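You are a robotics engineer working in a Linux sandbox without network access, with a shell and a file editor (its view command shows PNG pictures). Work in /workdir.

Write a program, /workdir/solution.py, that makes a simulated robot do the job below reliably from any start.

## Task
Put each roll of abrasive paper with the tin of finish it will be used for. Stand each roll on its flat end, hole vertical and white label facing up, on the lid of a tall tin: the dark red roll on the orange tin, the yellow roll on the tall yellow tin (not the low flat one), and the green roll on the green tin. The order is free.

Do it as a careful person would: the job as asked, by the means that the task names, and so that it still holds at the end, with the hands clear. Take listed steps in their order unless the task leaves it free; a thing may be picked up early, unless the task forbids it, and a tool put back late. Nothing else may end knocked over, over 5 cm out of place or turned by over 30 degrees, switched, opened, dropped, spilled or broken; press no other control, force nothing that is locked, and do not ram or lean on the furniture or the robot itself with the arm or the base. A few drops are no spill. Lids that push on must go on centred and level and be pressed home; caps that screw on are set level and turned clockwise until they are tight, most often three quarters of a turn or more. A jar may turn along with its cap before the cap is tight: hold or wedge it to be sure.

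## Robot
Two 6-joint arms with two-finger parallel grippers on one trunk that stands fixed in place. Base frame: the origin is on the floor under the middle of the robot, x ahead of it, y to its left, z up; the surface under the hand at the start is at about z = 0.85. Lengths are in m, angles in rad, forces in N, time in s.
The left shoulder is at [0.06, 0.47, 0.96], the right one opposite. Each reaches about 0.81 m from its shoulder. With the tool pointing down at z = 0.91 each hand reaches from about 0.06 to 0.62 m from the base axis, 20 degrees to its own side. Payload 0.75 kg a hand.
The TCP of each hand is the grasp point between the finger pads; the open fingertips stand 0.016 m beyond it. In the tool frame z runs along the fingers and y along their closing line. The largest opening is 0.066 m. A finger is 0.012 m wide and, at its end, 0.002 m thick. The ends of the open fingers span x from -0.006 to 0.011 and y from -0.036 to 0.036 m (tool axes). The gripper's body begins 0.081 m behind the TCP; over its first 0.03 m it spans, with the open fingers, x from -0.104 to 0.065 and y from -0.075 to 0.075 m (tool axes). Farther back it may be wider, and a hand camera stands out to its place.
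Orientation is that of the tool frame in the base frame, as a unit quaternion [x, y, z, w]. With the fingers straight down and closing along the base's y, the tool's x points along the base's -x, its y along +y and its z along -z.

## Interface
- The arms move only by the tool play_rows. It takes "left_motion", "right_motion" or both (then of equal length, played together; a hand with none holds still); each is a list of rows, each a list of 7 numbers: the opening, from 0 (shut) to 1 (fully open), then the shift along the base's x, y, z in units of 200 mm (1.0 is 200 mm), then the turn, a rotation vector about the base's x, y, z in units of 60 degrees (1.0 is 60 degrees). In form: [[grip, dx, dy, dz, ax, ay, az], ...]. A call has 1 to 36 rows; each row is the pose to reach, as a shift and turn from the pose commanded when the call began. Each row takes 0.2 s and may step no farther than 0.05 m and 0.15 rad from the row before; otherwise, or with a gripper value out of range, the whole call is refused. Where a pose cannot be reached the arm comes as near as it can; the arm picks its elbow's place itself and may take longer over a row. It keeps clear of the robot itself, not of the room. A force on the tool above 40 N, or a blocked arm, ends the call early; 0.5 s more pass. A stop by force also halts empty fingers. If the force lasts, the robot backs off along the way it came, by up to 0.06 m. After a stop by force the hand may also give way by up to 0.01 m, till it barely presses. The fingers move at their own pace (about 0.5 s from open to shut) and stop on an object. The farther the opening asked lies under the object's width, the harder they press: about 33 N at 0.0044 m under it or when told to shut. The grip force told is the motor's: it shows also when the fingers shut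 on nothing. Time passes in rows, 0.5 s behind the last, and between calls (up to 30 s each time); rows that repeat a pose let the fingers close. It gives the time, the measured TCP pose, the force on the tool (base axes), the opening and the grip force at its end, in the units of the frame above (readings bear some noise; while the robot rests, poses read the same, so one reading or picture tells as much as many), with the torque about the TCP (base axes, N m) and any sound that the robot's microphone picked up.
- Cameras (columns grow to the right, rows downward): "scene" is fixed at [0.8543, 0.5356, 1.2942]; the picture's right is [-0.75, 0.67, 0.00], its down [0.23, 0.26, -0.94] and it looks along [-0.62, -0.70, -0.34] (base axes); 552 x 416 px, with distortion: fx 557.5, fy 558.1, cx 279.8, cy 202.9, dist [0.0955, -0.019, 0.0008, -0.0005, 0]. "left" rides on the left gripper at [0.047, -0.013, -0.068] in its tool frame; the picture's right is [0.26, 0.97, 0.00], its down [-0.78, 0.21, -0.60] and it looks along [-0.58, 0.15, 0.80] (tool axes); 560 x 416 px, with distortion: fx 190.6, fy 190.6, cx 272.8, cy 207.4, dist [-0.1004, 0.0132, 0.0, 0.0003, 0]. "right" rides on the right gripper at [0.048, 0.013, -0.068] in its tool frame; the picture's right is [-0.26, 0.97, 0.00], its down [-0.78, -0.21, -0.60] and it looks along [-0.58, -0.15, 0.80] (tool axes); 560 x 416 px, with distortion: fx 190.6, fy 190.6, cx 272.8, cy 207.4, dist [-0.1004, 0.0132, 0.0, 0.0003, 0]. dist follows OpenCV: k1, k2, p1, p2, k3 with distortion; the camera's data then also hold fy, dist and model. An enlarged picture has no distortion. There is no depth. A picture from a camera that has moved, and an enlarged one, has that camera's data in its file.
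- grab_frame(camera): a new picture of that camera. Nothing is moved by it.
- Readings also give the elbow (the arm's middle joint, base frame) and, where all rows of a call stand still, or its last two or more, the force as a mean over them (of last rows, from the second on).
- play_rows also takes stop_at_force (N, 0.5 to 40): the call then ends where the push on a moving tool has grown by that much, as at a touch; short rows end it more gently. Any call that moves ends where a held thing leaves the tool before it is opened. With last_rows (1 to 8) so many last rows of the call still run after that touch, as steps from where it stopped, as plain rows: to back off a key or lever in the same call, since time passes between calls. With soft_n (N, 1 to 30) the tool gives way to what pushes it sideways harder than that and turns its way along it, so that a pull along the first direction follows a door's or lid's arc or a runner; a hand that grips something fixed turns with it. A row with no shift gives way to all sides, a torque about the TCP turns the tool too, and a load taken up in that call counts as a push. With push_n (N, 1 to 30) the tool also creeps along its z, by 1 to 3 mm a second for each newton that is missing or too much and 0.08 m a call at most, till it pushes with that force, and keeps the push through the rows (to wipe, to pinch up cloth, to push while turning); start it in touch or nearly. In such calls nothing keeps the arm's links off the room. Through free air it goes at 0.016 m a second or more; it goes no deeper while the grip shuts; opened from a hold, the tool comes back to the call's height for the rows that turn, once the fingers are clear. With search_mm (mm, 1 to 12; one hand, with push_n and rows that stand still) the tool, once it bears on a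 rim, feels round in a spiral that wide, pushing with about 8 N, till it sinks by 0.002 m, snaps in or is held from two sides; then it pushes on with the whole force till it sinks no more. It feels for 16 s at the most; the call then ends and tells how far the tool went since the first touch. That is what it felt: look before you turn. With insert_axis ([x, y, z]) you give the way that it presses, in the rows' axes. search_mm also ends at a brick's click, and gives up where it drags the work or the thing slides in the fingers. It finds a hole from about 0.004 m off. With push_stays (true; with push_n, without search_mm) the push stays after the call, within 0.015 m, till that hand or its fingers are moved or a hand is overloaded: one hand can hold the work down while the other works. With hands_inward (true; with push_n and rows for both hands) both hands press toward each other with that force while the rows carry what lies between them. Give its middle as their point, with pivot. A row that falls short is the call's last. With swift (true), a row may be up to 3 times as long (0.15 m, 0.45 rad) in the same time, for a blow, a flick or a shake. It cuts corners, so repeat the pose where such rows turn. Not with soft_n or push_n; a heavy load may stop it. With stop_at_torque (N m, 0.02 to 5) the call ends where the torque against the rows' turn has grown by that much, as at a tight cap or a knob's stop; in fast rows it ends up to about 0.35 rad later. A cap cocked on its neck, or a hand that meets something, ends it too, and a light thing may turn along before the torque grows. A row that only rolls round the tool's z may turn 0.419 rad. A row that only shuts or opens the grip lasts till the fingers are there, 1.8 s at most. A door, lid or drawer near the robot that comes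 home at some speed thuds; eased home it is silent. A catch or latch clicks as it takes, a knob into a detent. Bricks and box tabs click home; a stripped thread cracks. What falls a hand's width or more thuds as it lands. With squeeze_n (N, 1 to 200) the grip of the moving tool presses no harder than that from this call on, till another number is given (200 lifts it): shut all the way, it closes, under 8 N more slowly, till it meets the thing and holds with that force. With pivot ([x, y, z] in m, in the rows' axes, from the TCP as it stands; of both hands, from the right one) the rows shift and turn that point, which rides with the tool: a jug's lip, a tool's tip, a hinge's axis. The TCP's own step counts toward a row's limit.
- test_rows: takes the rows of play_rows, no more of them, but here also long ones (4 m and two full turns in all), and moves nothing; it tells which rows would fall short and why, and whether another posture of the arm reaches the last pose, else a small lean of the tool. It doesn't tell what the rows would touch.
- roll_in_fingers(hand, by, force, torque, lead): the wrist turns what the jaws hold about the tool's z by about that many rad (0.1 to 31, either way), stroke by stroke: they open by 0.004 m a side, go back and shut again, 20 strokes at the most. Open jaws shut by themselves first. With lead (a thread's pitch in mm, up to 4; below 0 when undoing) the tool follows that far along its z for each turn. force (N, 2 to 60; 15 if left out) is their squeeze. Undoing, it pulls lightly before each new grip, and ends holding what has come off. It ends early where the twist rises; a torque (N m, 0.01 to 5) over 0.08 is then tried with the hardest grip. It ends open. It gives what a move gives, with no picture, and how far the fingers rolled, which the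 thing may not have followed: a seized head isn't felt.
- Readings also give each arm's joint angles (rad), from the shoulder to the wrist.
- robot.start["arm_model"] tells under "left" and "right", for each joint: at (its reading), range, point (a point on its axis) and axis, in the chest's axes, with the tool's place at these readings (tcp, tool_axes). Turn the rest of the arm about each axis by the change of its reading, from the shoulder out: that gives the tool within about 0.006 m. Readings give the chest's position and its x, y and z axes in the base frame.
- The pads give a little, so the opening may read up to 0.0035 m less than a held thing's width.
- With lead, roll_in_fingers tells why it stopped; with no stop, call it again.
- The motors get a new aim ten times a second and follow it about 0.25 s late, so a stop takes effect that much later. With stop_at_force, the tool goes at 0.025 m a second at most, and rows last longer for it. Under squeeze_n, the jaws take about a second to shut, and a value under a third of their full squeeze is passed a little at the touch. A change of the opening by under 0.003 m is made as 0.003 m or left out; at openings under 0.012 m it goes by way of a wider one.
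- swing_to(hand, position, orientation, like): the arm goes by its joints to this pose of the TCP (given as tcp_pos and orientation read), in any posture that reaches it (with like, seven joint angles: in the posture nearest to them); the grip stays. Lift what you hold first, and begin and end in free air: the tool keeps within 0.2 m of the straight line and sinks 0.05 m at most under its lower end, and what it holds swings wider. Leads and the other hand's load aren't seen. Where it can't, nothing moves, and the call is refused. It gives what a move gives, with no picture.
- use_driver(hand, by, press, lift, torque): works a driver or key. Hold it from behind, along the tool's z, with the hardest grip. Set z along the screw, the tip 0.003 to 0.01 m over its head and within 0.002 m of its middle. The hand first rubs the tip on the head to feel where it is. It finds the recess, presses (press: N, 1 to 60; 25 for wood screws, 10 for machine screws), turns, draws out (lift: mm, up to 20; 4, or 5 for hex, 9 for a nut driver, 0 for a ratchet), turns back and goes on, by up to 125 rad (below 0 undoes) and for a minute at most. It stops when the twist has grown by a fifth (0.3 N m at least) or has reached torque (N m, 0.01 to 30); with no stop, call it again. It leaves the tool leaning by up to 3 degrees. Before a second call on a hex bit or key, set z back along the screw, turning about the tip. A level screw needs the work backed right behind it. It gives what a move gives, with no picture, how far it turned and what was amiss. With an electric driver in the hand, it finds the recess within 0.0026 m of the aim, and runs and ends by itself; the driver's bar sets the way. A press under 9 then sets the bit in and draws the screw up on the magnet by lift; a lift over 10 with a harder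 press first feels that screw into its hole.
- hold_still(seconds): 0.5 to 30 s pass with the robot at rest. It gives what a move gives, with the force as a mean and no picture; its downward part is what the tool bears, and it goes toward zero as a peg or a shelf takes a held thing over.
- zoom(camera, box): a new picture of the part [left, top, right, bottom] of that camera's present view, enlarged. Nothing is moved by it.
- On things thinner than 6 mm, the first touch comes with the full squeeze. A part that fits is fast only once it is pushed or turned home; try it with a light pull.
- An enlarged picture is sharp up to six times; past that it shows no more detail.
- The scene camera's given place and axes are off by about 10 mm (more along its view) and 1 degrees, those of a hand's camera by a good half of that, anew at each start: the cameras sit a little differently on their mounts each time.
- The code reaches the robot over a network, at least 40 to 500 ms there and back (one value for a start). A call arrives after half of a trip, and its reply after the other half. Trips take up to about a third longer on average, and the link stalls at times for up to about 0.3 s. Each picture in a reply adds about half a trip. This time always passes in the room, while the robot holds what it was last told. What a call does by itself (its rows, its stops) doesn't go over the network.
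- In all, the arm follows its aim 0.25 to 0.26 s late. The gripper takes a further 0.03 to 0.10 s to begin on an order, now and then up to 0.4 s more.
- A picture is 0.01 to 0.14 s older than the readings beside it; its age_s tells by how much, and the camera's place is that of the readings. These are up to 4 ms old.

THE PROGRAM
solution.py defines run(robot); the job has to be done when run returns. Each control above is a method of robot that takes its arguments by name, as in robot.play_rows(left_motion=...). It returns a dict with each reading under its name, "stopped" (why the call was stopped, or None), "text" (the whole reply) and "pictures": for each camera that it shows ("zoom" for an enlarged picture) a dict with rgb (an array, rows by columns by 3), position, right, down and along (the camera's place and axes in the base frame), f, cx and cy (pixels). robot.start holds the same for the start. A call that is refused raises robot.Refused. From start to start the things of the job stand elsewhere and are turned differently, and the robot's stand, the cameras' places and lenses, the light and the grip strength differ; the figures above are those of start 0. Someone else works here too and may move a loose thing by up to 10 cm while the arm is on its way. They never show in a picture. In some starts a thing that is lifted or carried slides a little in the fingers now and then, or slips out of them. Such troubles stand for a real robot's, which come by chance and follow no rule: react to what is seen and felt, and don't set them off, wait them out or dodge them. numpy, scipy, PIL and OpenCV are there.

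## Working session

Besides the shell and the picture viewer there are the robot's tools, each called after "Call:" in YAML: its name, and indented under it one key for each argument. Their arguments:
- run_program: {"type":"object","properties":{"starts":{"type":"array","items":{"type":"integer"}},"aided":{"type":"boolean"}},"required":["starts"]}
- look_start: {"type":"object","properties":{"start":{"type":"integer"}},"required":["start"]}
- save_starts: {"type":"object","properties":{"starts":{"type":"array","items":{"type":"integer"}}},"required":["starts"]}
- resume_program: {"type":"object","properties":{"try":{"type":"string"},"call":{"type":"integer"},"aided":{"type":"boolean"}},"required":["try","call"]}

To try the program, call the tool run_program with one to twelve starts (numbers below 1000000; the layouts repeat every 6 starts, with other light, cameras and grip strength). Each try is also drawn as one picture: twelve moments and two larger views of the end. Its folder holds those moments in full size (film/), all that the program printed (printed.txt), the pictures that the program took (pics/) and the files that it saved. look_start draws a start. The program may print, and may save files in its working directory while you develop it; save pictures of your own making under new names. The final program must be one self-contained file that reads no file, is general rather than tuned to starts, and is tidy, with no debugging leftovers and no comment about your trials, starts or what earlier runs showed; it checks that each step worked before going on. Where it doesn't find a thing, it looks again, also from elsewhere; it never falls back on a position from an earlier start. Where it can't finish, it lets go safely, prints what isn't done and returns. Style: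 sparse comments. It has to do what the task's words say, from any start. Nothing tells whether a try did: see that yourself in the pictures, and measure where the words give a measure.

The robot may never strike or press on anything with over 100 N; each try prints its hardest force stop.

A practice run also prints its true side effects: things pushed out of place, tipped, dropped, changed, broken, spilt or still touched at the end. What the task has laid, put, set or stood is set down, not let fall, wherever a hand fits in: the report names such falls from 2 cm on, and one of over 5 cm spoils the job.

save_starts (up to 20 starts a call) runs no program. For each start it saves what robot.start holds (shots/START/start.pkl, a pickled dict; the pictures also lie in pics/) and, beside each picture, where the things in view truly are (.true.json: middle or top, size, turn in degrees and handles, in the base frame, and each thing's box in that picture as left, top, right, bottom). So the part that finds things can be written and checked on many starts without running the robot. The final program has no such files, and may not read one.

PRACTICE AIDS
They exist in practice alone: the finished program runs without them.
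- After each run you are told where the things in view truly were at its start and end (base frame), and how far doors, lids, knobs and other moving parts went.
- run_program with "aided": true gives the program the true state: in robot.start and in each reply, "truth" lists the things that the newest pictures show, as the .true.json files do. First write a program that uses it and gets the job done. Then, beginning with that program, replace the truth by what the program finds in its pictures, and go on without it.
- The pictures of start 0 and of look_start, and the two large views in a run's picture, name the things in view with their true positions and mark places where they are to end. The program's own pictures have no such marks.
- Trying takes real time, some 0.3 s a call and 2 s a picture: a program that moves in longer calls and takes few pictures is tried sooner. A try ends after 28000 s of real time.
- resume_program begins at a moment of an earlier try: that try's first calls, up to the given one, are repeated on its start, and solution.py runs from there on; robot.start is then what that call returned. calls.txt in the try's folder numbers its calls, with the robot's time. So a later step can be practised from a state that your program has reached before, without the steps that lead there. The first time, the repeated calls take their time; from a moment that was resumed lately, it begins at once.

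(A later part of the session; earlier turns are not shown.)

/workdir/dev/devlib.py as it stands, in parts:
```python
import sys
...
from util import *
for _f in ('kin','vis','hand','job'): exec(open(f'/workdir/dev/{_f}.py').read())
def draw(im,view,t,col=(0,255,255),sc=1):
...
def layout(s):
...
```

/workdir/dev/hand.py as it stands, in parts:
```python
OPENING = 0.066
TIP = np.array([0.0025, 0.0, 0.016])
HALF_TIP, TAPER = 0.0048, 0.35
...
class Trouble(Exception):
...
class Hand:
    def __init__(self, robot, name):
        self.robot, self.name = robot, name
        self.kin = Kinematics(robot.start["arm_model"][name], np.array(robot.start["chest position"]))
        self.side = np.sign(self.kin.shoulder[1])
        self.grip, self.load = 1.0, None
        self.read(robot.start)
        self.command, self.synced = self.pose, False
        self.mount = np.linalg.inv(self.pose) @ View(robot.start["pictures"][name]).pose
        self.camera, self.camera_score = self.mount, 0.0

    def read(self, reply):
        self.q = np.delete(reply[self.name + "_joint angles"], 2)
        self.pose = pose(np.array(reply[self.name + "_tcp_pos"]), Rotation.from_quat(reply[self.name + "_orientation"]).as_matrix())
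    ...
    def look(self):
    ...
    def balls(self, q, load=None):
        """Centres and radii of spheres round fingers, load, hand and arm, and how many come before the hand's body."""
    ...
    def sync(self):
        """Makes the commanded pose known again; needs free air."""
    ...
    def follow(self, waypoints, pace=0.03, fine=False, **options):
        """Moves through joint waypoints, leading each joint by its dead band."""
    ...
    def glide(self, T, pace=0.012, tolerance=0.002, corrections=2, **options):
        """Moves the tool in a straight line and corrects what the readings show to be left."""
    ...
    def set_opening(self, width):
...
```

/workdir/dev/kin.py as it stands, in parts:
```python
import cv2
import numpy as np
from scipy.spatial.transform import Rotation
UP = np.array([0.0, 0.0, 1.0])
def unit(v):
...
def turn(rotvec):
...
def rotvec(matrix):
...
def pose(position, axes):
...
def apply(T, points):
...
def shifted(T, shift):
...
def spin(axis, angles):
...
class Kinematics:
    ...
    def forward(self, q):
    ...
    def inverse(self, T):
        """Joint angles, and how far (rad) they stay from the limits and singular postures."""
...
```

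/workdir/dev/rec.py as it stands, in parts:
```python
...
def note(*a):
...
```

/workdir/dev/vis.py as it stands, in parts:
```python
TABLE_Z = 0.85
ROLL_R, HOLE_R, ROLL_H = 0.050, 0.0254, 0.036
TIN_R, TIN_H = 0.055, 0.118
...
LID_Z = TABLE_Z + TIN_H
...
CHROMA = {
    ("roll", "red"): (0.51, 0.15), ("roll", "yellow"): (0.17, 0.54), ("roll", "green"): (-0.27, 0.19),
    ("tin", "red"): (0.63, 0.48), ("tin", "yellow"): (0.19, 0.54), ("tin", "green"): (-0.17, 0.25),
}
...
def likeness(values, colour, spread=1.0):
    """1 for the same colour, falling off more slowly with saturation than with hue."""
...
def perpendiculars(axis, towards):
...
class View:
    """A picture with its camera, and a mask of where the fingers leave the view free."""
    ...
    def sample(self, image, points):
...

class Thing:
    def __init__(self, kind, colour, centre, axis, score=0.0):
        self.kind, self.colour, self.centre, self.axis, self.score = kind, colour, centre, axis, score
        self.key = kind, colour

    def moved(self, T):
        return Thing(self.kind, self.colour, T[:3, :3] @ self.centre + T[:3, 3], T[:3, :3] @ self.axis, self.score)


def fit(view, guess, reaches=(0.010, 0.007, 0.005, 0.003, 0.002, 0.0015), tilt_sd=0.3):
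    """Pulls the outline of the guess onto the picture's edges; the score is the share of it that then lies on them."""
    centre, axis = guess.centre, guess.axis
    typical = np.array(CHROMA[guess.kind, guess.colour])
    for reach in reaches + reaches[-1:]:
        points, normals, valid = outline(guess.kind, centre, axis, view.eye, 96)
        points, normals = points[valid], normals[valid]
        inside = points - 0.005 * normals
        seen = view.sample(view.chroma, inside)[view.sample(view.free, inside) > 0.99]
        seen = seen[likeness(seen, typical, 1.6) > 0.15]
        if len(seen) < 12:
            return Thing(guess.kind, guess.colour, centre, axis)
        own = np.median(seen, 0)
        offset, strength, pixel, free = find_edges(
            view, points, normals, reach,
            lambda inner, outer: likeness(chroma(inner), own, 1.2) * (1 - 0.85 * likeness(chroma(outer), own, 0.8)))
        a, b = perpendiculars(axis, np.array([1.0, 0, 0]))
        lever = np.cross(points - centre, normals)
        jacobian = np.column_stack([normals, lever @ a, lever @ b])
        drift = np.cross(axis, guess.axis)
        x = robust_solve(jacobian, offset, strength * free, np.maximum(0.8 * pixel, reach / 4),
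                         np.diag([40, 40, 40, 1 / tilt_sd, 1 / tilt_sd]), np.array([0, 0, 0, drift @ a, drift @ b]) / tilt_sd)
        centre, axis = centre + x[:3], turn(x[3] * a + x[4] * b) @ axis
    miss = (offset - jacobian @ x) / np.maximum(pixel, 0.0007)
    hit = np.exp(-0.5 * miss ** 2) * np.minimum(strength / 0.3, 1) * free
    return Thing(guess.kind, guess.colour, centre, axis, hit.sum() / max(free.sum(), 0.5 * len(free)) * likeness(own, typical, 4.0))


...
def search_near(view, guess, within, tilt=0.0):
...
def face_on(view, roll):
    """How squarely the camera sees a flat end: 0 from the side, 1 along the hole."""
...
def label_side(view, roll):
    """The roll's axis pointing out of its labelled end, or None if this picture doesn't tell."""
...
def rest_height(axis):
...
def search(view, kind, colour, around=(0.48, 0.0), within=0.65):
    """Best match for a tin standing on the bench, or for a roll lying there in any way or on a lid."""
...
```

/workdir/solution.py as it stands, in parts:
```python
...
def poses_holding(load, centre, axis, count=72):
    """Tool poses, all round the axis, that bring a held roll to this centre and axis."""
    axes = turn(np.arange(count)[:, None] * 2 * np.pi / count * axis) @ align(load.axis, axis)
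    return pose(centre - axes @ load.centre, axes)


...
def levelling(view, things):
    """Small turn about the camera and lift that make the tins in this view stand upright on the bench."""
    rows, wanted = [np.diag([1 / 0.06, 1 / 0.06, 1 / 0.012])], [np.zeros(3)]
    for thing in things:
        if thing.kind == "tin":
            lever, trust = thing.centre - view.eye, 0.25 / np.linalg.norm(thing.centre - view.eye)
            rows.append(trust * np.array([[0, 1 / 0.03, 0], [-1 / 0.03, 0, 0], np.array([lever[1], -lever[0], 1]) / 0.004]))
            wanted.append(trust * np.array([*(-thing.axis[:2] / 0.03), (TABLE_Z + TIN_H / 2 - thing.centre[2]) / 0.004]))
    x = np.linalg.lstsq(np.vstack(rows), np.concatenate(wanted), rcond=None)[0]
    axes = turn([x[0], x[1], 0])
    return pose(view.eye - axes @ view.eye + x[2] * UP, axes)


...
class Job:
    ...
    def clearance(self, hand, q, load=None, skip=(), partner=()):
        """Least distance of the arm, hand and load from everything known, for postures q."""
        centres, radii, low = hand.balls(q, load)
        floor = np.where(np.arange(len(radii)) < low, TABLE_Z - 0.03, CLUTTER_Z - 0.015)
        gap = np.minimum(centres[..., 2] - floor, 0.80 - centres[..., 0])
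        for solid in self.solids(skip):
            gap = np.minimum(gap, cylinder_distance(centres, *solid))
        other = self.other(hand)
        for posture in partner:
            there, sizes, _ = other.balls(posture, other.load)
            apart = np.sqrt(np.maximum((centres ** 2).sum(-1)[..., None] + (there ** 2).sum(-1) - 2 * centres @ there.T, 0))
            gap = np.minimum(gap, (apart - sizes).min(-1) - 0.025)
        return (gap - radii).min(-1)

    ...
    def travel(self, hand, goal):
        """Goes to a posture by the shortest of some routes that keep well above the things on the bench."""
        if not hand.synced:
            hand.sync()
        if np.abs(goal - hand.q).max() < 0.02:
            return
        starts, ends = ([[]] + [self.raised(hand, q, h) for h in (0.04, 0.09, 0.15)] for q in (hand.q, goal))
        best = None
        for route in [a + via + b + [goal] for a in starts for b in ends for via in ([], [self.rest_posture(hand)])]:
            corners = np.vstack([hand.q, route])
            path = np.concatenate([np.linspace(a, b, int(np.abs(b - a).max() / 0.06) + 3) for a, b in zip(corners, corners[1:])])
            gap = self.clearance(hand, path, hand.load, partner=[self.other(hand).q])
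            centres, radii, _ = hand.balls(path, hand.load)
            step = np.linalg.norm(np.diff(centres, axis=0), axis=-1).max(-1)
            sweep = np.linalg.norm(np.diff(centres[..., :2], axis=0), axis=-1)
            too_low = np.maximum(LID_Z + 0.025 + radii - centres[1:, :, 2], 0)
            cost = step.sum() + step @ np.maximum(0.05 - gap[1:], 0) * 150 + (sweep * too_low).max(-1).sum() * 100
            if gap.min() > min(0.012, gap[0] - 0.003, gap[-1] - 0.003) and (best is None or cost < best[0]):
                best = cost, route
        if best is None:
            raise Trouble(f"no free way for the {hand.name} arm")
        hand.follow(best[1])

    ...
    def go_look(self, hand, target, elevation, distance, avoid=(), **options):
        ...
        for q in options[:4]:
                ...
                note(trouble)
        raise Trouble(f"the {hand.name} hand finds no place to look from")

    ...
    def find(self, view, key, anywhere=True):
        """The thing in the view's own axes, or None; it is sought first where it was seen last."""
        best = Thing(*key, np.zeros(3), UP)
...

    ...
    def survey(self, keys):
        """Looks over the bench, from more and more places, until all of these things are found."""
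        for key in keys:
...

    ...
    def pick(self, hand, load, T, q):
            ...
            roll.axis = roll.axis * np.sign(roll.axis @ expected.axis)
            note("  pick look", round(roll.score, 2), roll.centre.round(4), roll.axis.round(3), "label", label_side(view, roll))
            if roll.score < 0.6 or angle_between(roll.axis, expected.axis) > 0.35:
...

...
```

View /workdir/view/a.png

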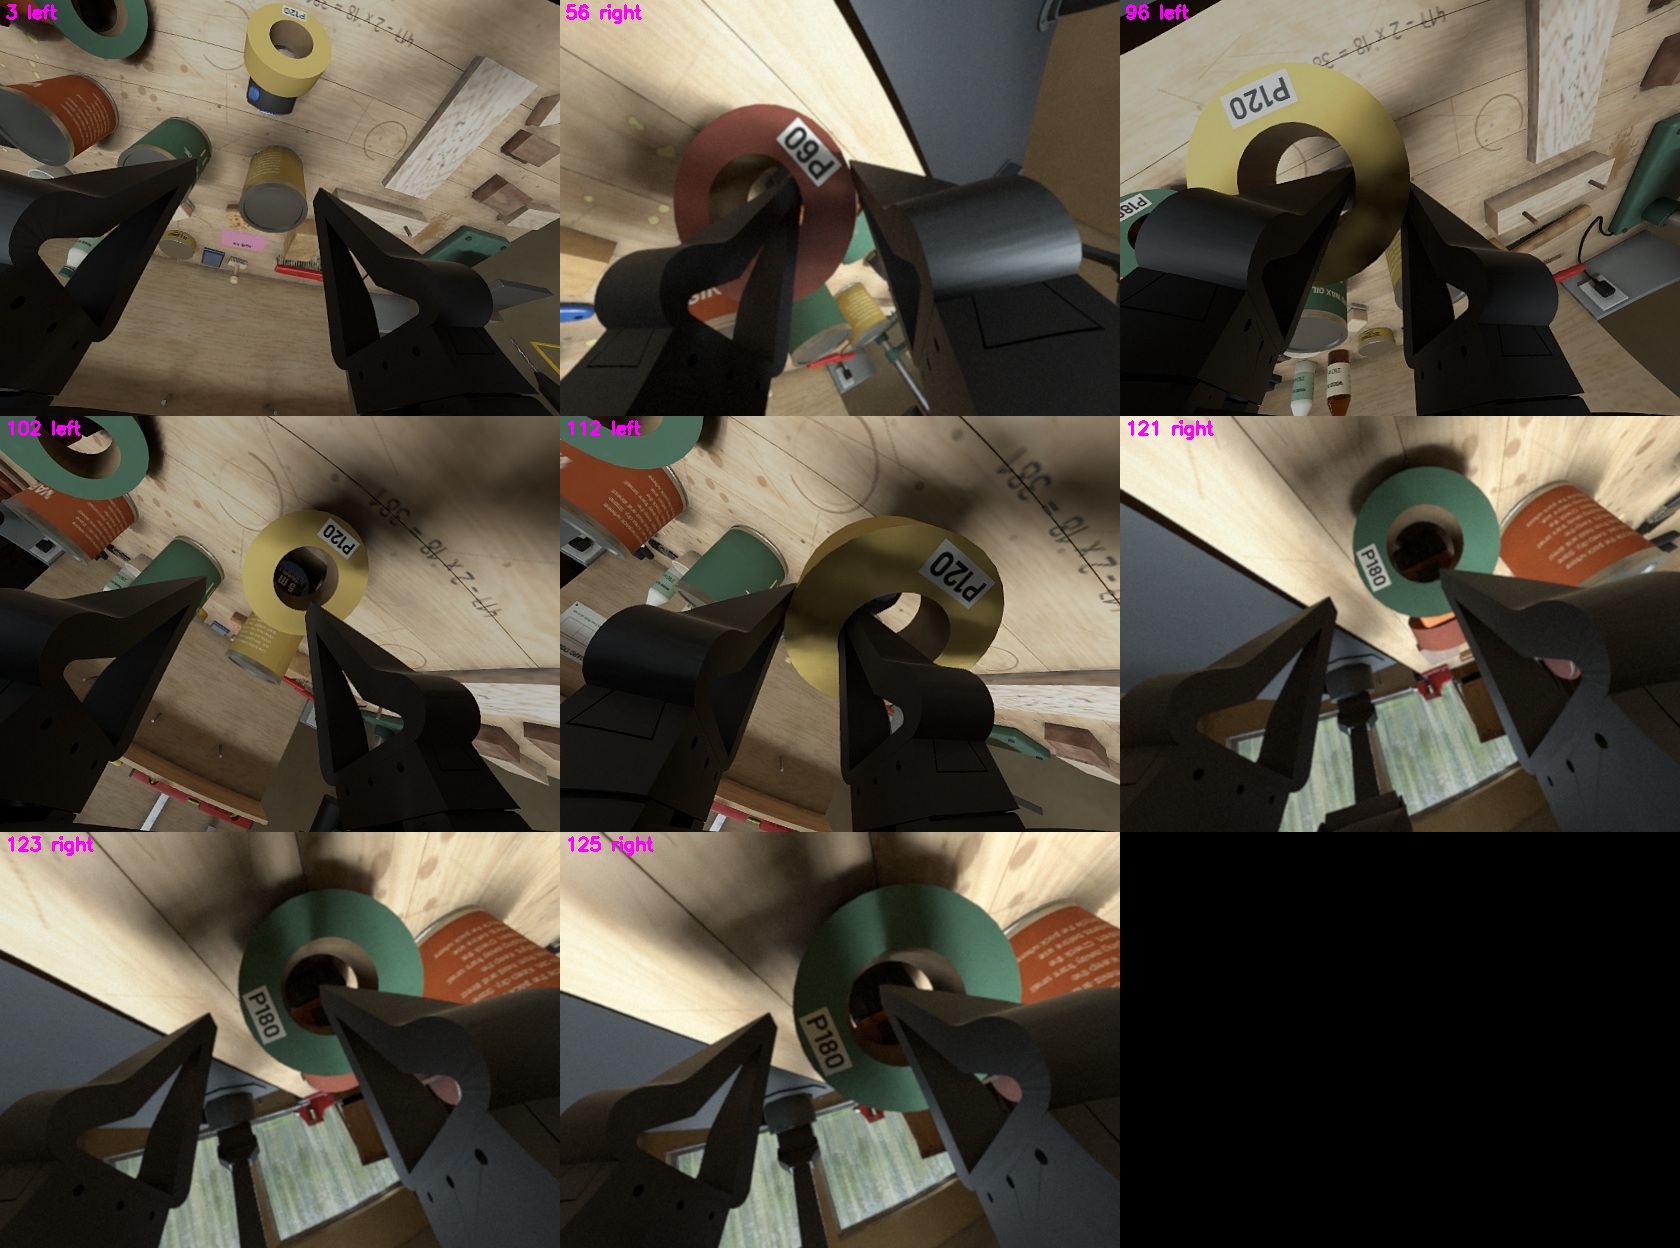

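```bash
cd /workdir; cp dev/job.py dev/job_v0.py; cat > dev/job.py <<'E'


COLOURS = ("green", "red", "yellow")
TINS = [("tin", colour) for colour in COLOURS]
SURE = {"roll": 0.68, "tin": 0.6}
CLUTTER_Z = TABLE_Z + 0.03
STAND_OFF = 0.075
ENTRY_WIDTH = 0.056

# Lean (rad) and depth of fingers that pinch a roll's wall, and a cost for the shallow holds.
WALL_GRIPS = [(0.0, 0.022, 0.1), (0.3, 0.021, 0.0), (0.44, 0.018, 0.05), (0.53, 0.014, 0.25), (-0.4, 0.018, 0.6)]


def flat(v):
    return v * [1, 1, 0]


def angle_between(a, b):
    return np.arccos(np.clip(a @ b, -1, 1))


def align(a, b):
    return turn(perpendiculars(a, b)[1] * angle_between(a, b))


def backed(T, distance):
    return shifted(T, -distance * T[..., :3, 2])


def poses_holding(load, centre, axis, count=72):
    """Tool poses, all round the axis, that bring a held roll to this centre and axis."""
    axes = turn(np.arange(count)[:, None] * 2 * np.pi / count * axis) @ align(load.axis, axis)
    return pose(centre - axes @ load.centre, axes)


def nearest_holding(load, centre, axis, T):
    axes = align(T[:3, :3] @ load.axis, axis) @ T[:3, :3]
    return pose(centre - axes @ load.centre, axes)


def wall_grip(colour, lean, depth, side):
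    """The roll in tool axes, label towards the hand, with one finger in the hole and one outside."""
    axis, ahead = np.array([np.sin(lean), 0, -np.cos(lean)]), np.array([np.cos(lean), 0, np.sin(lean)])
    front, back = (HALF_TIP * np.cos(lean) + (depth + s * HALF_TIP * np.sin(lean)) * max(np.tan(TAPER + s * lean), 0) for s in (-1, 1))
    across = (ROLL_R + np.sqrt(HOLE_R ** 2 - (front + back) ** 2 / 4)) / 2
    return Thing("roll", colour, TIP + (depth - ROLL_H / 2) * axis + (front - back) / 2 * ahead + [0, side * across, 0], axis)


def wall_grips(colour):
    return [(wall_grip(colour, lean, depth, side), cost) for lean, depth, cost in WALL_GRIPS for side in (-1, 1)]


def other_grips(colour):
    """Holds that can't set the roll down label up: by the plain end, or across both ends."""
    return ([(load.facing(-load.axis), cost) for load, cost in wall_grips(colour)]
            + [(Thing("roll", colour, TIP + [0, 0, ROLL_R - 0.026], np.array([0.0, side, 0])), 0.3) for side in (-1, 1)])


def levelling(view, tins):
    """Small turn about the camera and lift that make the tins in this view stand upright on the bench."""
    rows, wanted = [np.diag([1 / 0.06, 1 / 0.06, 1 / 0.012])], [np.zeros(3)]
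    for tin in tins:
        lever = tin.centre - view.eye
        trust = 0.25 / np.linalg.norm(lever)
        rows.append(trust * np.array([[0, 1 / 0.03, 0], [-1 / 0.03, 0, 0], np.array([lever[1], -lever[0], 1]) / 0.004]))
        wanted.append(trust * np.array([*(-tin.axis[:2] / 0.03), (TABLE_Z + TIN_H / 2 - tin.centre[2]) / 0.004]))
    x = np.linalg.lstsq(np.vstack(rows), np.concatenate(wanted), rcond=None)[0]
    axes = turn([x[0], x[1], 0])
    return pose(view.eye - axes @ view.eye + x[2] * UP, axes)


def cylinder_distance(points, centre, axis, radius, height):
    along = (points - centre) @ axis
    side = np.linalg.norm(points - centre - along[..., None] * axis, axis=-1) - radius
    end = np.abs(along) - height / 2
    return np.hypot(np.maximum(side, 0), np.maximum(end, 0)) + np.minimum(np.maximum(side, end), 0)


def on_lid(tin):
    return tin.centre + (TIN_H + ROLL_H) / 2 * UP


class Bench:
    """What is known of the things on the bench, and how the arms move and look among them."""

    def __init__(self, robot):
        self.robot = robot
        self.hands = [Hand(robot, "left"), Hand(robot, "right")]
        self.things, self.hints, self.props = {}, {}, []

    def other(self, hand):
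        return self.hands[hand is self.hands[0]]

    def solids(self, skip=()):
        sizes = {"roll": (ROLL_R, ROLL_H), "tin": (TIN_R, TIN_H)}
        return self.props + [(t.centre, t.axis, *sizes[t.kind]) for key, t in self.things.items() if key not in skip]

    def clearance(self, hand, q, load=None, skip=(), partner=(), margin=0.025):
        """Least distance of the arm, hand and load from everything known, for postures q."""
        centres, radii, low = hand.balls(q, load)
        floor = np.where(np.arange(len(radii)) < low, TABLE_Z - 0.03, CLUTTER_Z)
        gap = np.minimum(centres[..., 2] - floor, 0.80 - centres[..., 0])
        for solid in self.solids(skip):
            gap = np.minimum(gap, cylinder_distance(centres, *solid))
        other = self.other(hand)
        for posture in partner:
            there, sizes, _ = other.balls(posture, other.load if margin else None)
            apart = np.sqrt(np.maximum((centres ** 2).sum(-1)[..., None] + (there ** 2).sum(-1) - 2 * centres @ there.T, 0))
            gap = np.minimum(gap, (apart - sizes).min(-1) - margin)
        return (gap - radii).min(-1)

    def travel(self, hand, goal):
        """Goes to a posture by the shortest of some routes that keep well above the things on the bench."""
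        if not hand.synced:
            hand.sync()
        if np.abs(goal - hand.q).max() < 0.03:
            return
        starts, ends = ([[]] + [hand.raised(q, height) for height in (0.04, 0.09, 0.15)] for q in (hand.q, goal))
        best = None
        for route in [a + via + b + [goal] for a in starts for b in ends for via in ([], [hand.resting])]:
            corners = np.vstack([hand.q, route])
            path = np.concatenate([np.linspace(a, b, int(np.abs(b - a).max() / 0.06) + 3) for a, b in zip(corners, corners[1:])])
            gap = self.clearance(hand, path, hand.load, partner=[self.other(hand).q])
            centres, radii, _ = hand.balls(path, hand.load)
            step = np.linalg.norm(np.diff(centres, axis=0), axis=-1).max(-1)
            sweep = np.linalg.norm(np.diff(centres[..., :2], axis=0), axis=-1)
            too_low = np.maximum(LID_Z + 0.025 + radii - centres[1:, :, 2], 0)
            cost = step.sum() + step @ np.maximum(0.05 - gap[1:], 0) * 150 + (sweep * too_low).max(-1).sum() * 100
            if gap.min() > min(0.012, gap[0] - 0.003, gap[-1] - 0.003) and (best is None or cost < best[0]):
                best = cost, route
        if best is None:
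            raise Trouble(f"no free way for the {hand.name} arm")
        hand.follow(best[1])

    def rest(self, hand):
        self.travel(hand, hand.resting)

    def viewpoints(self, hand, target, elevation, distance, facing=None, partner=(), avoid=()):
        """Postures from which the hand's camera has a free view of the target, best first, and their costs."""
        az, el, far, roll = (g.ravel() for g in np.meshgrid(
            np.arange(18) * np.pi / 9, np.unique(np.clip(elevation + np.array([-0.2, 0, 0.2, 0.45]), 0.3, 1.5)),
            distance * np.array([0.9, 1.1, 1.4]), np.arange(8) * np.pi / 4))
        axes = spin(2, az) @ spin(1, np.pi / 2 + el) @ spin(2, roll)
        eyes = target - far[:, None] * axes[..., 2]
        axes = axes @ spin(1, 0.2)
        q, slack = hand.kin.inverse(pose(eyes - axes @ hand.camera[:3, 3], axes))
        cost = 3 * np.abs(el - elevation) + 4 * np.abs(far / distance - 1) + 0.35 * np.abs(q - hand.q).sum(-1)
        if facing is not None:
            cost += 8 * np.maximum(0.8 - unit(eyes - target) @ facing, 0)
        for eye in avoid:
            cost += 30 * np.maximum(0.15 - np.linalg.norm(eyes - eye, axis=-1), 0)
        keep = slack > 0.25
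        q, eyes, cost = q[keep], eyes[keep], cost[keep]
        other = self.other(hand)
        gap = self.clearance(hand, q, partner=[other.q, *partner])
        aims = target + np.array([[0, 0, 0.02], [0, 0, -0.045], [0.045, 0, 0], [-0.045, 0, 0], [0, 0.045, 0], [0, -0.045, 0]])
        sight = aims[:, None] + np.linspace(0.1, 0.95, 14)[:, None] * (eyes[:, None, None] - aims[:, None])
        blocked = np.zeros(sight.shape[:-1], bool)
        for solid in self.solids():
            if np.linalg.norm(flat(solid[0] - target)) > 0.05:
                blocked |= cylinder_distance(sight, *solid) < 0.005
        centres, radii, low = other.balls(other.q)
        for centre, radius in zip(centres[low:], radii[low:]):
            blocked |= np.linalg.norm(sight - centre, axis=-1) < radius + 0.005
        cost += 8 * blocked.any(-1).mean(-1) + 40 * np.maximum(0.06 - gap, 0)
        return [(cost[i], hand, q[i]) for i in np.argsort(cost) if gap[i] > 0.03][:4]

    def go_look(self, hands, target, elevation, distance, **options):
        """A picture of the target by whichever of these hands is free and best placed."""
        places = [p for hand in hands if hand.load is None for p in self.viewpoints(hand, target, elevation, distance, **options)]
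        for _, hand, q in sorted(places, key=lambda place: place[0]):
            try:
                self.travel(hand, q)
            except Trouble:
                continue
            return hand.look()
        raise Trouble("no place to look from")

    def find(self, view, key):
        """The thing in the view's own axes, or None; it is sought first where it was seen last."""
        known, needed = self.things.get(key), SURE[key[0]]
        if known is None:
            best = search(view, *key)
        else:
            best = search_near(view, known, 0.04)
            if best.score < needed + 0.1:
                best = max(best, search(view, *key, known.centre, 0.15), key=lambda t: t.score)
            if np.linalg.norm(best.centre - known.centre) < 0.035 and abs(best.axis @ known.axis) > 0.97:
                needed -= 0.2
        note("  find", key, round(best.score, 2), best.centre.round(3), best.axis.round(2))
        if best.kind == "tin":
            possible = abs(best.centre[2] - TIN_H / 2 - TABLE_Z) < 0.05 and best.axis[2] > 0.97
        else:
            possible = TABLE_Z - 0.05 < best.centre[2] - rest_height(best.axis) < LID_Z + 0.09
        if possible and best.score > needed and (best.kind == "tin" or face_on(view, best) > 0.2):
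            return best
        if possible and best.score > max(0.4, self.hints.get(key, best).score - 1e-6):
            self.hints[key] = best
        return None

    def observe(self, view, rolls=()):
        """Finds the tins and these rolls in a picture, levels them and remembers those seen from near."""
        found = [thing for thing in (self.find(view, key) for key in [*TINS, *rolls]) if thing]
        view.level = levelling(view, [thing for thing in found if thing.kind == "tin"])
        seen = {}
        for thing in found:
            known, far = self.things.get(thing.key), np.linalg.norm(thing.centre - view.eye)
            same = known is not None and np.linalg.norm(known.centre - thing.centre) < 0.04 and abs(known.axis @ thing.axis) > 0.9
            if thing.kind == "roll":
                label = label_side(view, thing)
                thing = thing.facing(label if label is not None else known.axis if same else UP)
                thing.labelled = label is not None or (same and known.labelled)
            seen[thing.key] = thing = thing.moved(view.level)
            thing.doubt = far - 0.5 * thing.score
            if far < 0.6 and (not same or thing.doubt < known.doubt + 0.1 or thing.labelled > known.labelled):
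                self.remember(thing)
        return seen

    def remember(self, thing):
        if thing.kind == "tin":
            thing = copy.copy(thing)
            thing.centre, thing.axis = np.r_[thing.centre[:2], TABLE_Z + TIN_H / 2], UP
        elif 0.2 < abs(thing.axis[2]) < 0.95 and thing.centre[2] < LID_Z:
            # A slanting roll leans on something, which stays there when the roll is gone.
            prop = flat(thing.centre - 0.068 * unit(flat(thing.facing(UP).axis))) + (TABLE_Z + 0.035) * UP
            if all(np.linalg.norm(prop - solid[0]) > 0.045 for solid in self.props):
                self.props.append((prop, UP, 0.04, 0.07))
        self.things[thing.key] = thing

    def survey(self, keys):
        """Looks over the bench, from more and more places, until all of these things are found."""
        places = [(0.43, 0.13, 1.25), (0.36, 0.2, 0.9), (0.56, 0.18, 1.25), (0.4, 0.4, 1.1), (0.3, 0.02, 1.2), (0.64, 0.05, 1.0)]
        sweeps = [([hand], np.array([x, y * hand.side, 0.9]), elevation, 0.33) for x, y, elevation in places for hand in self.hands]
        eyes = []
        for turn_number in range(18):
            missing = [key for key in keys if key not in self.things]
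            if not missing or not sweeps:
                return
            if turn_number == 2:
                scene = View(self.robot.grab_frame(camera="scene")["pictures"]["scene"])
                self.hints.update({thing.key: thing for thing in (self.find(scene, key) for key in missing) if thing})
            hint = next((self.hints.pop(key) for key in missing if turn_number >= 2 and turn_number % 2 == 0 and key in self.hints), None)
            try:
                if hint:
                    view = self.go_look(self.hands, hint.centre, 0.9, 0.26, avoid=eyes)
                else:
                    view = self.go_look(*sweeps.pop(0))
            except Trouble:
                continue
            eyes.append(view.eye)
            self.observe(view, [key for key in keys if key[0] == "roll"])

    def inspect(self, key, also=()):
        """Looks at a roll from up to four places until its labelled end is known; returns what the last picture shows."""
        eyes, seen = [], {}
        for attempt in range(4):
            roll = self.things[key]
            end = roll.facing(UP).axis * (-1 if attempt % 2 and abs(roll.axis[2]) < 0.3 else 1)
            view = self.go_look(self.hands, roll.centre, np.clip(np.arcsin(abs(end[2])), 0.6, 0.85), 0.25, facing=end, avoid=eyes)
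            eyes.append(view.eye)
            seen = self.observe(view, [key])
            if all(k in seen for k in (key, *also)) and seen[key].labelled:
                break
            if key not in seen and attempt:
                del self.things[key]
                raise Trouble(f"the {key[1]} roll isn't where it was")
        return seen


class Job(Bench):
    def __init__(self, robot):
        super().__init__(robot)
        self.done, self.attempts, self.reasons = set(), dict.fromkeys(COLOURS, 0), {}

    def rate(self, hand, T, others, clear, **options):
        """Stand-off postures and costs of tool poses, infinite where they or their companions are out of reach or blocked."""
        q, slack = hand.kin.inverse(np.stack([T, *others]))
        cost = np.full(len(T), np.inf)
        ok = (slack.min(0) > 0.05) & (np.abs(q - q[0]).max((0, 2)) < 1.2)
        gap = self.clearance(hand, q[:, ok], **options).min(0)
        cost[ok] = np.where(gap > 0.005, 40 * np.maximum(clear - gap, 0) + 4 * np.maximum(0.45 - slack.min(0)[ok], 0), np.inf)
        return q[1], cost

    def grasps(self, hand, load, roll, **options):
        T = poses_holding(load, roll.centre, roll.axis)
        return T, *self.rate(hand, T, [backed(T, STAND_OFF), shifted(T, 0.06 * UP)], 0.045, skip=[roll.key], **options)

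    def placings(self, hand, load, goal, up=UP):
        """Ways to set a held roll down; far from the shoulder it has to come down on its near edge first."""
        outward, sideways = perpendiculars(up, goal - hand.kin.shoulder)
        edge = goal - ROLL_R * outward - ROLL_H / 2 * up
        tilts = np.arange(11) * 0.055
        T = np.concatenate([poses_holding(load, edge + R @ (goal - edge), R @ up) for R in turn(-tilts[:, None] * sideways)])
        below = [key for key in TINS if key in self.things and np.linalg.norm(flat(self.things[key].centre - goal)) < 0.05]
        q, cost = self.rate(hand, T, [backed(T, 0.06), shifted(T, 0.015 * UP)], 0.04, skip=[load.key, *below])
        return T, q, cost + np.repeat(4 * tilts + 20 * np.maximum(tilts - 0.35, 0), 72)

    def plan(self, roll, goal):
        """Best hand, hold, grasp pose and stand-off posture for bringing a roll to its goal."""
        options, reach = [], {}
        for hand in self.hands:
            reach[hand] = np.inf
            for load, extra in wall_grips(roll.colour):
                T, q, pick = self.grasps(hand, load, roll)
                _, q_place, place = self.placings(hand, load, goal)
                reach[hand] = min(reach[hand], place.min())
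                onward = (place + 0.12 * np.abs(q[:, None] - q_place).max(-1)).min(-1)
                options.append((hand, load, T, q, pick + extra + onward))
                options.append((hand, load, T, q, pick + extra + 6, self.other(hand)))
            for load, extra in other_grips(roll.colour):
                T, q, pick = self.grasps(hand, load, roll)
                options.append((hand, load, T, q, pick + extra + 8, self.other(hand)))
                options.append((hand, load, T, q, pick + extra + 14, hand))
        costs = [cost + sum(reach[h] for h in finisher) + 0.05 * np.abs(q - hand.resting).max(-1) for hand, _, _, q, cost, *finisher in options]
        best = int(np.argmin([cost.min() for cost in costs]))
        if not np.isfinite(costs[best].min()):
            raise Trouble("the roll or its tin is out of reach")
        hand, load, T, q, _, *finisher = options[best]
        i = costs[best].argmin()
        note("plan", roll.colour, hand.name, "cost", costs[best][i].round(2), "load", load.centre.round(3), load.axis.round(2), q[i].round(2), [h.name for h in finisher], round(hand.camera_score, 2))
        return hand, load, T[i], q[i], finisher in ([], [hand])

    def grasp(self, hand, load, T, roll):
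        """Steers the fingers from the stand-off onto the roll by the hand's own camera, and shuts them."""
        for within, distance in ((0.04, 0.035), (0.008, 0.012), (0.006, 0.0)):
            view = hand.look()
            seen = search_near(view, roll, within, 0.2).facing(roll.axis)
            label = label_side(view, seen)
            note("  pick look", round(seen.score, 2), seen.centre.round(4), seen.axis.round(3), "label", None if label is None else np.sign(label @ roll.axis))
            if (seen.score < (0.5 if within > 0.01 else 0.3) or np.linalg.norm(seen.centre - roll.centre) > 1.2 * within
                    or angle_between(seen.axis, roll.axis) > 0.3 or (label is not None and label @ roll.axis < 0)):
                self.things.pop(roll.key, None)
                raise Trouble("the roll isn't as it was seen")
            if seen.score > 0.5:
                roll = seen
            T = nearest_holding(load, roll.centre, roll.axis, T)
            hand.engaged = True
            hand.glide(backed(T, distance), tolerance=0.004 if distance > 0.02 else 0.002)
            note("  at", (1000 * (hand.pose[:3, 3] - T[:3, 3]) @ T[:3, :3]).round(1))
        hand.set_opening(0.0)
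        self.things.pop(roll.key, None)
        note("  width", hand.width)
        if not 0.018 < hand.width < 0.041:
            raise Trouble("the fingers missed the roll")
        hand.load = load

    def measure_load(self, hand):
        """Finds how the roll now sits in the fingers."""
        if hand.width < 0.012:
            raise Trouble("the roll has slipped out")
        view = hand.look()
        expected = hand.load.moved(view.tool)
        roll = search_near(view, expected, 0.008, 0.2)
        if roll.score < 0.7:
            roll = max(roll, search_near(view, expected, 0.02, 0.5), key=lambda t: t.score)
        note("  in hand", round(roll.score, 2), "width", hand.width, "moved", (1000 * (roll.centre - expected.centre) @ view.tool[:3, :3]).round(1), np.degrees(angle_between(roll.facing(expected.axis).axis, expected.axis)).round(1))
        if roll.score > 0.45:
            hand.load = roll.facing(expected.axis).moved(np.linalg.inv(view.tool))

    def pick(self, hand, load, T, q):
        self.rest(self.other(hand))
        hand.grip = ENTRY_WIDTH / OPENING if abs(load.axis[1]) < 0.5 else 1.0
        self.travel(hand, q)
        self.grasp(hand, load, T, self.things[load.key])
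        hand.lift(0.06)
        self.measure_load(hand)

    def hand_over(self, giver):
        """Passes the roll to the other hand, which takes it by the labelled end."""
        taker, options = self.other(giver), []
        self.rest(taker)
        for centre in np.array([[x, y * giver.side, 1.1] for x in (0.32, 0.42) for y in (0.0, -0.08)]):
            for axis in unit(np.array([[x, taker.side, z] for x in (-0.5, 0, 0.5) for z in (0, 0.5, 1.0)])):
                T = poses_holding(giver.load, centre, axis, 24)
                q, cost = self.rate(giver, T, [T, backed(T, 0.07)], 0.06, partner=[taker.q])
                cost += 0.2 * np.abs(q - giver.q).max(-1)
                for i in np.argsort(cost)[:2]:
                    for load, extra in wall_grips(giver.load.colour)[2:6] if np.isfinite(cost[i]) else []:
                        T_take, q_take, take = self.grasps(taker, load, giver.load.moved(T[i]), partner=[q[i]], margin=0)
                        take += 0.1 * np.abs(q_take - taker.q).max(-1)
                        options.append((cost[i] + take.min() + extra, q[i], load, T_take[take.argmin()], q_take[take.argmin()]))
        cost, q, load, T_take, q_take = min(options, key=lambda option: option[0], default=[np.inf] * 5)
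        if not np.isfinite(cost):
            raise Trouble("no way to pass the roll from hand to hand")
        note("hand over", round(cost, 2), q.round(2), q_take.round(2), T_take[:3, 3].round(3))
        self.travel(giver, q)
        self.measure_load(giver)
        taker.grip = ENTRY_WIDTH / OPENING
        self.travel(taker, q_take)
        self.grasp(taker, load, T_take, giver.load.moved(giver.pose))
        giver.release(ENTRY_WIDTH if abs(giver.load.axis[1]) < 0.5 else OPENING)
        taker.engaged = False
        self.rest(giver)
        self.measure_load(taker)
        return taker

    def bare_spot(self, hand):
        """A free place on the bench where this hand can set its roll down and the other can take it."""
        view = self.go_look([self.other(hand)], np.array([0.36, 0.0, TABLE_Z]), 1.1, 0.3)
        self.observe(view)
        spots = np.array([[x, y, TABLE_Z] for x in np.arange(0.31, 0.45, 0.02) for y in np.arange(-0.26, 0.27, 0.02)])
        patches = apply(np.linalg.inv(view.level), spots[:, None] + np.concatenate(
            [spin(2, np.arange(16) * np.pi / 8)[:, :, 0] * r for r in (0.015, 0.035, 0.055)]))
        colours, free = view.sample(view.chroma, patches), view.sample(view.free, patches) > 0.99
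        bare = free & (likeness(colours, np.median(colours[free], 0), 1.5) > 0.3)
        room = np.min([cylinder_distance(spots + 0.04 * UP, *solid) for solid in self.solids()], 0) - ROLL_R
        cost = 10 * (1 - bare.mean(-1)) + 60 * np.maximum(0.05 - room, 0) + 4 * np.maximum(spots[:, 1] * hand.side, 0)
        for i in np.argsort(cost)[:40]:
            roll = Thing(*hand.load.key, spots[i] + ROLL_H / 2 * UP, UP)
            if (room[i] > 0.012 and self.placings(hand, hand.load, roll.centre)[2].min() < 2.5
                    and min(self.grasps(self.other(hand), load, roll)[2].min() for load, _ in wall_grips(roll.colour)) < 2.5):
                return roll.centre
        raise Trouble("no free place on the bench")

    def sight(self, hand, view, tin_key, spot):
        """Goal and true up in the holding hand's axes, and the roll's miss and height, from the other hand's picture."""
        held = hand.load.moved(hand.pose)
        seen = self.observe(view)
        roll = search_near(view, held, 0.045, 0.15).facing(held.axis).moved(view.level)
        note("  held", round(roll.score, 2), (1000 * (roll.centre - held.centre)).round(1), roll.axis.round(3), held.axis.round(3))
        if roll.score < 0.45 or angle_between(roll.axis, held.axis) > 0.3 or (tin_key not in seen if tin_key else not seen):
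            return None
        miss = (on_lid(seen[tin_key]) if tin_key else spot) - roll.centre
        R = align(roll.axis, held.axis)
        return held.centre + R @ miss, R @ UP, ROLL_H / 2 - miss[2] - rest_height(roll.axis)

    def best_placing(self, hand, goal, up=UP, loyalty=0.12):
        T, q, cost = self.placings(hand, hand.load, goal, up)
        cost += loyalty * np.abs(q - hand.q).max(-1)
        if not np.isfinite(cost.min()):
            raise Trouble("the place for the roll is out of reach")
        return T[cost.argmin()], q[cost.argmin()]

    def set_down(self, hand, tin_key=None, spot=None):
        """Lowers the held roll onto a tin's lid or a spot on the bench, guided by the other hand's camera."""
        eye, eyes, view = self.other(hand), [], None
        goal = on_lid(self.things[tin_key]) if tin_key else spot
        self.rest(eye)
        T, q = self.best_placing(hand, goal)
        self.travel(hand, q)
        for _ in range(10):
            self.measure_load(hand)
            if view is None:
                view = self.go_look([eye], goal - 0.01 * UP, 0.6, 0.26, partner=[hand.kin.inverse(T)[0]], avoid=eyes)
                eyes.append(view.eye)
            else:
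                view = eye.look()
            sighted = self.sight(hand, view, tin_key, spot)
            if sighted is None:
                if len(eyes) == 3:
                    self.things.pop(tin_key, None)
                    break
                view = None
                continue
            goal, up, height = sighted
            if np.linalg.norm(flat(goal - hand.load.moved(T).centre)) > 0.05:
                raise Trouble("the tin isn't where it was seen")
            T = self.settle_pose(hand, goal, up, T, height)
            miss = np.linalg.norm(np.cross(T[:3, 3] - hand.pose[:3, 3], up))
            note("  place", "height", round(1000 * height, 1), "miss", round(1000 * miss, 1), "tilt", np.degrees(angle_between(hand.load.moved(T).axis, up)).round(1), hand.q.round(2))
            hand.engaged = True
            if height < 0.003 and miss < 0.008:
                self.things[hand.load.key] = Thing(*hand.load.key, on_lid(self.things[tin_key]) if tin_key else spot, UP)
                hand.release(0.052)
                return
            if height < 0.022 and miss < 0.005:
                hand.glide(shifted(T, -0.003 * up), pace=0.006, corrections=0)
            else:
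                hand.glide(shifted(T, 0.012 * up))
        raise Trouble("the roll could not be brought onto its place")

    def settle_pose(self, hand, goal, up, planned, height):
        """The placing pose nearest to the planned one; close above the goal the hand no longer turns."""
        if height > 0.022:
            T, q, cost = self.placings(hand, hand.load, goal, up)
            cost += 3 * np.linalg.norm(rotvec(T[:, :3, :3] @ planned[:3, :3].T), axis=-1) ** 2
            if not np.isfinite(cost.min()):
                raise Trouble("the place for the roll is out of reach")
            return T[cost.argmin()]
        held = hand.load.moved(hand.pose)
        R = align(up, held.axis)
        edge = goal + ROLL_R * perpendiculars(up, held.axis)[0] - ROLL_H / 2 * up
        return shifted(hand.pose, edge + R @ (goal - edge) - held.centre)

    def deliver(self, hand):
        """Brings a held roll onto its tin, by way of the other hand or the bench where it has to."""
        colour = hand.load.colour
        if hand.load.axis[2] > -0.5:
            hand = self.hand_over(hand)
        goal = on_lid(self.things["tin", colour])
        theirs = min(self.placings(self.other(hand), load, goal)[2].min() for load, _ in wall_grips(colour))
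        if self.placings(hand, hand.load, goal)[2].min() > theirs + 6:
            self.set_down(hand, spot=self.bare_spot(hand))
            self.rest(hand)
        else:
            self.set_down(hand, ("tin", colour))
            self.rest(hand)
            if self.stands_right(colour):
                self.done.add(colour)

    def stands_right(self, colour):
        roll_key, tin_key = ("roll", colour), ("tin", colour)
        self.things[roll_key].labelled = False
        seen = self.inspect(roll_key, [tin_key])
        if roll_key not in seen or tin_key not in seen:
            raise Trouble("the roll and its tin could not be seen together")
        miss = seen[roll_key].centre - on_lid(seen[tin_key])
        self.remember(seen[roll_key])
        note("result", colour, (1000 * miss).round(1), seen[roll_key].axis.round(2), seen[roll_key].labelled)
        return np.linalg.norm(flat(miss)) < 0.018 and abs(miss[2]) < 0.012 and seen[roll_key].axis[2] > 0.98

    def bring(self, colour):
        roll_key, tin_key = ("roll", colour), ("tin", colour)
        holder = next((hand for hand in self.hands if hand.load), None)
        self.survey([tin_key] if holder else [roll_key, tin_key])
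        if tin_key not in self.things or not (holder or roll_key in self.things):
            raise Trouble("the roll or its tin was not found")
        if holder is None:
            if not self.things[roll_key].labelled:
                self.inspect(roll_key)
            holder, load, T, q, _ = self.plan(self.things[roll_key], on_lid(self.things[tin_key]))
            self.pick(holder, load, T, q)
        self.deliver(holder)

    def recover(self):
        """Gets the hands clear after a mishap; a roll that is still held stays in the hand."""
        for hand in self.hands:
            if hand.load or hand.engaged:
                hand.read(self.robot.hold_still(seconds=0.5))
                if hand.load is None or hand.width < 0.012:
                    hand.release(ENTRY_WIDTH)
                elif hand.engaged:
                    hand.lift(0.04)

    def attempt(self, action, *arguments):
        try:
            action(*arguments)
        except (Trouble, self.robot.Refused) as trouble:
            note("TROUBLE", action.__name__, arguments, trouble)
            return str(trouble)
        return None

    def put_aside(self, hand):
        if hand.load.axis[2] > -0.5:
            hand = self.hand_over(hand)
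        self.set_down(hand, spot=self.bare_spot(hand))

    def recheck(self, colour):
        self.done.discard(colour)
        if self.stands_right(colour):
            self.done.add(colour)

    def run(self):
        self.attempt(self.survey, list(CHROMA))
        checked = False
        while True:
            held = [hand.load.colour for hand in self.hands if hand.load]
            todo = [colour for colour in held or COLOURS if colour not in self.done and self.attempts[colour] < 7]
            if todo:
                colour, checked = min(todo, key=lambda c: self.attempts[c] // 2), False
                self.attempts[colour] += 1
                self.reasons[colour] = self.attempt(self.bring, colour)
                self.attempt(self.recover)
            elif held or checked:
                break
            else:
                checked = True
                for colour in sorted(self.done):
                    self.attempt(self.recheck, colour)
        for hand in self.hands:
            if hand.load:
                self.attempt(self.put_aside, hand)
        for hand in self.hands:
            self.attempt(self.rest, hand)
        for colour in COLOURS:
            if colour not in self.done:
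                print(f"Not done: the {colour} roll does not stand on its tin ({self.reasons.get(colour) or 'it did not stay there'}).")


def run(robot):
    Job(robot).run()
E
python3 - <<'E'
s=open('/workdir/dev/kin.py').read()
s=s.replace("import cv2\n","import copy\n\nimport cv2\n")
open('/workdir/dev/kin.py','w').write(s)
s=open('/workdir/dev/vis.py').read()
a=s.index('class Thing'); b=s.index('def fit(')
s=s[:a]+'''class Thing:
    """A roll or tin; a roll's axis points out of its labelled end once that is known."""

    def __init__(self, kind, colour, centre, axis, score=0.0):
        self.kind, self.colour, self.centre, self.axis, self.score = kind, colour, centre, axis, score
        self.key, self.labelled, self.doubt = (kind, colour), False, np.inf

    def moved(self, T):
        thing = copy.copy(self)
        thing.centre, thing.axis = T[:3, :3] @ self.centre + T[:3, 3], T[:3, :3] @ self.axis
        return thing

    def facing(self, direction):
        thing = copy.copy(self)
        thing.axis = self.axis if self.axis @ direction >= 0 else -self.axis
        return thing


'''+s[b:]
open('/workdir/dev/vis.py','w').write(s)
s=open('/workdir/dev/hand.py').read()
s=s.replace("self.grip, self.load = 1.0, None","self.grip, self.load, self.engaged = 1.0, None, False")
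s=s.replace('''        self.camera, self.camera_score = self.mount, 0.0
''','''        self.camera, self.camera_score = self.mount, 0.0
        self.view(robot.start["pictures"][name])
        self.resting = self.kin.inverse(pose(np.array([0.33, 0.36 * self.side, 1.17]), spin(0, -0.25 * self.side) @ spin(1, np.pi - 0.1)))[0]
''')
s+='''
    def raised(self, q, height):
        """The posture with the tool so much higher, and nearer to the shoulder if need be, as a list of one or none."""
        T = self.kin.forward(q)
        inward = unit((self.kin.shoulder - T[:3, 3]) * [1, 1, 0])
        for pull in (0, 0.5, 1.0):
            p, slack = self.kin.inverse(shifted(T, height * (UP + pull * inward)))
            if slack > 0.05 and np.abs(p - q).max() < 1.2:
                return [p]
        return []

    def lift(self, height):
        for q in self.raised(self.q, height):
            self.glide(self.kin.forward(q), corrections=0)
        self.engaged = False

    def release(self, width):
        self.set_opening(width)
        self.load, self.engaged = None, True
        try:
            self.glide(shifted(self.pose, -0.07 * self.pose[:3, 2]), corrections=0)
        except Trouble:
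            self.lift(0.06)
        self.engaged = False
'''
open('/workdir/dev/hand.py','w').write(s)
s=open('/workdir/dev/devlib.py').read()
s=s.replace("for _f in","def note(*a): print(*a)\nfor _f in")
open('/workdir/dev/devlib.py','w').write(s)
E
cat > /tmp/p.py <<'E'
import sys;sys.path.insert(0,'dev')
from devlib import *
import types,time
for s in range(6):
    d=pickle.load(open(f'shots/{s}/start.pkl','rb'));J=Job(types.SimpleNamespace(start=d))
    for t in layout(s).values(): J.remember(t)
    for c in COLOURS:
        t0=time.time();goal=on_lid(J.things['tin',c]);hand,load,T,q,_=J.plan(J.things['roll',c],goal)
        hand.load=load;hand.q=q;del J.things['roll',c]
        T,q=J.best_placing(hand,goal);hand.load=None
        print('    ',s,'tilt',np.degrees(np.arccos(min(1,load.moved(T).axis[2]))).round(1),hand.kin.inverse(T)[0].round(2),hand.kin.inverse(T)[1].round(2),round(time.time()-t0,2))
        J.things['roll',c]=Thing('roll',c,goal,UP)
E
python3 /tmp/p.py
```

```text
plan green left cost 1.62 load [-0.008  0.036  0.014] [ 0.51  0.   -0.86] [ 1.11  0.48  1.26  0.05  0.97 -0.71] [] 0.97
     0 tilt 9.5 [ 0.81  0.7   0.83 -0.29  0.98 -2.56] 0.49 0.28
plan red right cost 1.71 load [-0.008 -0.036  0.014] [ 0.51  0.   -0.86] [ 0.35 -0.09  1.98  0.46  1.29 -1.12] [] 0.83
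     0 tilt 0.0 [ 0.68  0.27  1.5  -0.48  1.09 -2.04] 0.94 0.35
plan yellow left cost 1.7 load [-0.008 -0.036  0.014] [ 0.51  0.   -0.86] [ 1.12  0.23  1.58 -0.46  1.43  0.79] [] 0.97
     0 tilt 0.0 [0.39 0.52 1.1  0.52 1.42 1.73] 0.7 0.32
plan green left cost 1.39 load [-0.008  0.036  0.014] [ 0.51  0.   -0.86] [ 0.9   0.28  1.57  0.17  0.88 -0.98] [] 0.98
     1 tilt 3.2 [ 0.69  0.69  0.83 -0.3   1.13 -2.52] 0.51 0.25
plan red right cost 1.71 load [-0.008 -0.036  0.014] [ 0.51  0.   -0.86] [ 0.54  0.19  1.63  0.46  1.27 -0.92] [] 0.92
     1 tilt 0.0 [ 0.74  0.64  0.89 -0.49  1.4  -1.93] 0.58 0.28
plan yellow left cost 1.7 load [-0.008 -0.036  0.014] [ 0.51  0.   -0.86] [ 0.81 -0.01  1.87 -0.4   1.19  0.68] [] 0.98
     1 tilt 0.0 [0.17 0.41 1.28 0.53 1.43 1.58] 0.77 0.35
plan green left cost 1.45 load [-0.008  0.036  0.014] [ 0.51  0.   -0.86] [ 1.11  0.48  1.26  0.05  0.97 -0.71] [] 0.99
     2 tilt 3.2 [ 0.85  0.69  0.82 -0.27  1.11 -2.59] 0.47 0.31
plan red right cost 1.71 load [-0.008 -0.036  0.014] [ 0.51  0.   -0.86] [ 0.35 -0.09  1.98  0.46  1.29 -1.12] [] 0.93
     2 tilt 0.0 [ 0.59  0.52  1.1  -0.47  1.26 -2.03] 0.7 0.3
plan yellow left cost 1.7 load [-0.008  0.036  0.014] [ 0.51  0.   -0.86] [ 1.02  0.01  1.86 -0.24  0.86  1.55] [] 0.99
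     2 tilt 0.0 [0.41 0.54 1.08 0.38 1.14 2.33] 0.69 0.33
plan green left cost 2.3 load [-0.008  0.036  0.014] [ 0.51  0.   -0.86] [ 0.97  0.41  1.36  0.13  0.95 -0.88] [] 0.94
     3 tilt 18.9 [ 0.67  0.76  0.77 -0.26  0.79 -2.65] 0.41 0.19
plan red right cost 1.74 load [-0.008 -0.036  0.014] [ 0.51  0.   -0.86] [ 0.43  0.12  1.73  0.46  1.3  -1.03] [] 0.98
     3 tilt 0.0 [ 0.63  0.68  0.83 -0.42  1.3  -2.21] 0.51 0.26
plan yellow left cost 1.69 load [-0.008  0.036  0.014] [ 0.51  0.   -0.86] [ 0.83  0.01  1.85 -0.15  0.87  1.25] [] 0.94
     3 tilt 0.0 [0.21 0.5  1.14 0.47 1.24 2.03] 0.72 0.35
plan green left cost 1.49 load [-0.008  0.036  0.014] [ 0.51  0.   -0.86] [ 1.11  0.48  1.25  0.05  0.97 -0.71] [] 0.97
     4 tilt 6.3 [ 0.91  0.68  0.85 -0.36  1.09 -2.39] 0.53 0.33
plan red right cost 1.71 load [-0.008 -0.036  0.014] [ 0.51  0.   -0.86] [ 0.35 -0.09  1.98  0.46  1.29 -1.13] [] 0.87
     4 tilt 0.0 [ 0.66  0.22  1.57 -0.48  1.06 -2.04] 0.91 0.36
plan yellow left cost 1.7 load [-0.008  0.036  0.014] [ 0.51  0.   -0.86] [ 1.02  0.01  1.86 -0.24  0.86  1.55] [] 0.97
     4 tilt 0.0 [0.41 0.49 1.15 0.38 1.12 2.31] 0.73 0.33
plan green left cost 1.82 load [-0.008  0.036  0.014] [ 0.51  0.   -0.86] [ 1.02  0.57  1.1   0.09  1.04 -0.8 ] [] 0.98
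     5 tilt 12.6 [ 0.83  0.72  0.82 -0.3   0.93 -2.55] 0.5 0.27
plan red right cost 1.71 load [-0.008 -0.036  0.014] [ 0.51  0.   -0.86] [ 0.3   0.06  1.8   0.46  1.33 -1.15] [] 0.99
     5 tilt 0.0 [ 0.59  0.38  1.33 -0.47  1.14 -2.06] 0.84 0.32
plan yellow left cost 1.7 load [-0.008  0.036  0.014] [ 0.51  0.   -0.86] [ 0.91  0.1   1.75 -0.17  0.86  1.4 ] [] 0.98
     5 tilt 0.0 [0.31 0.6  0.98 0.41 1.22 2.25] 0.63 0.32
```

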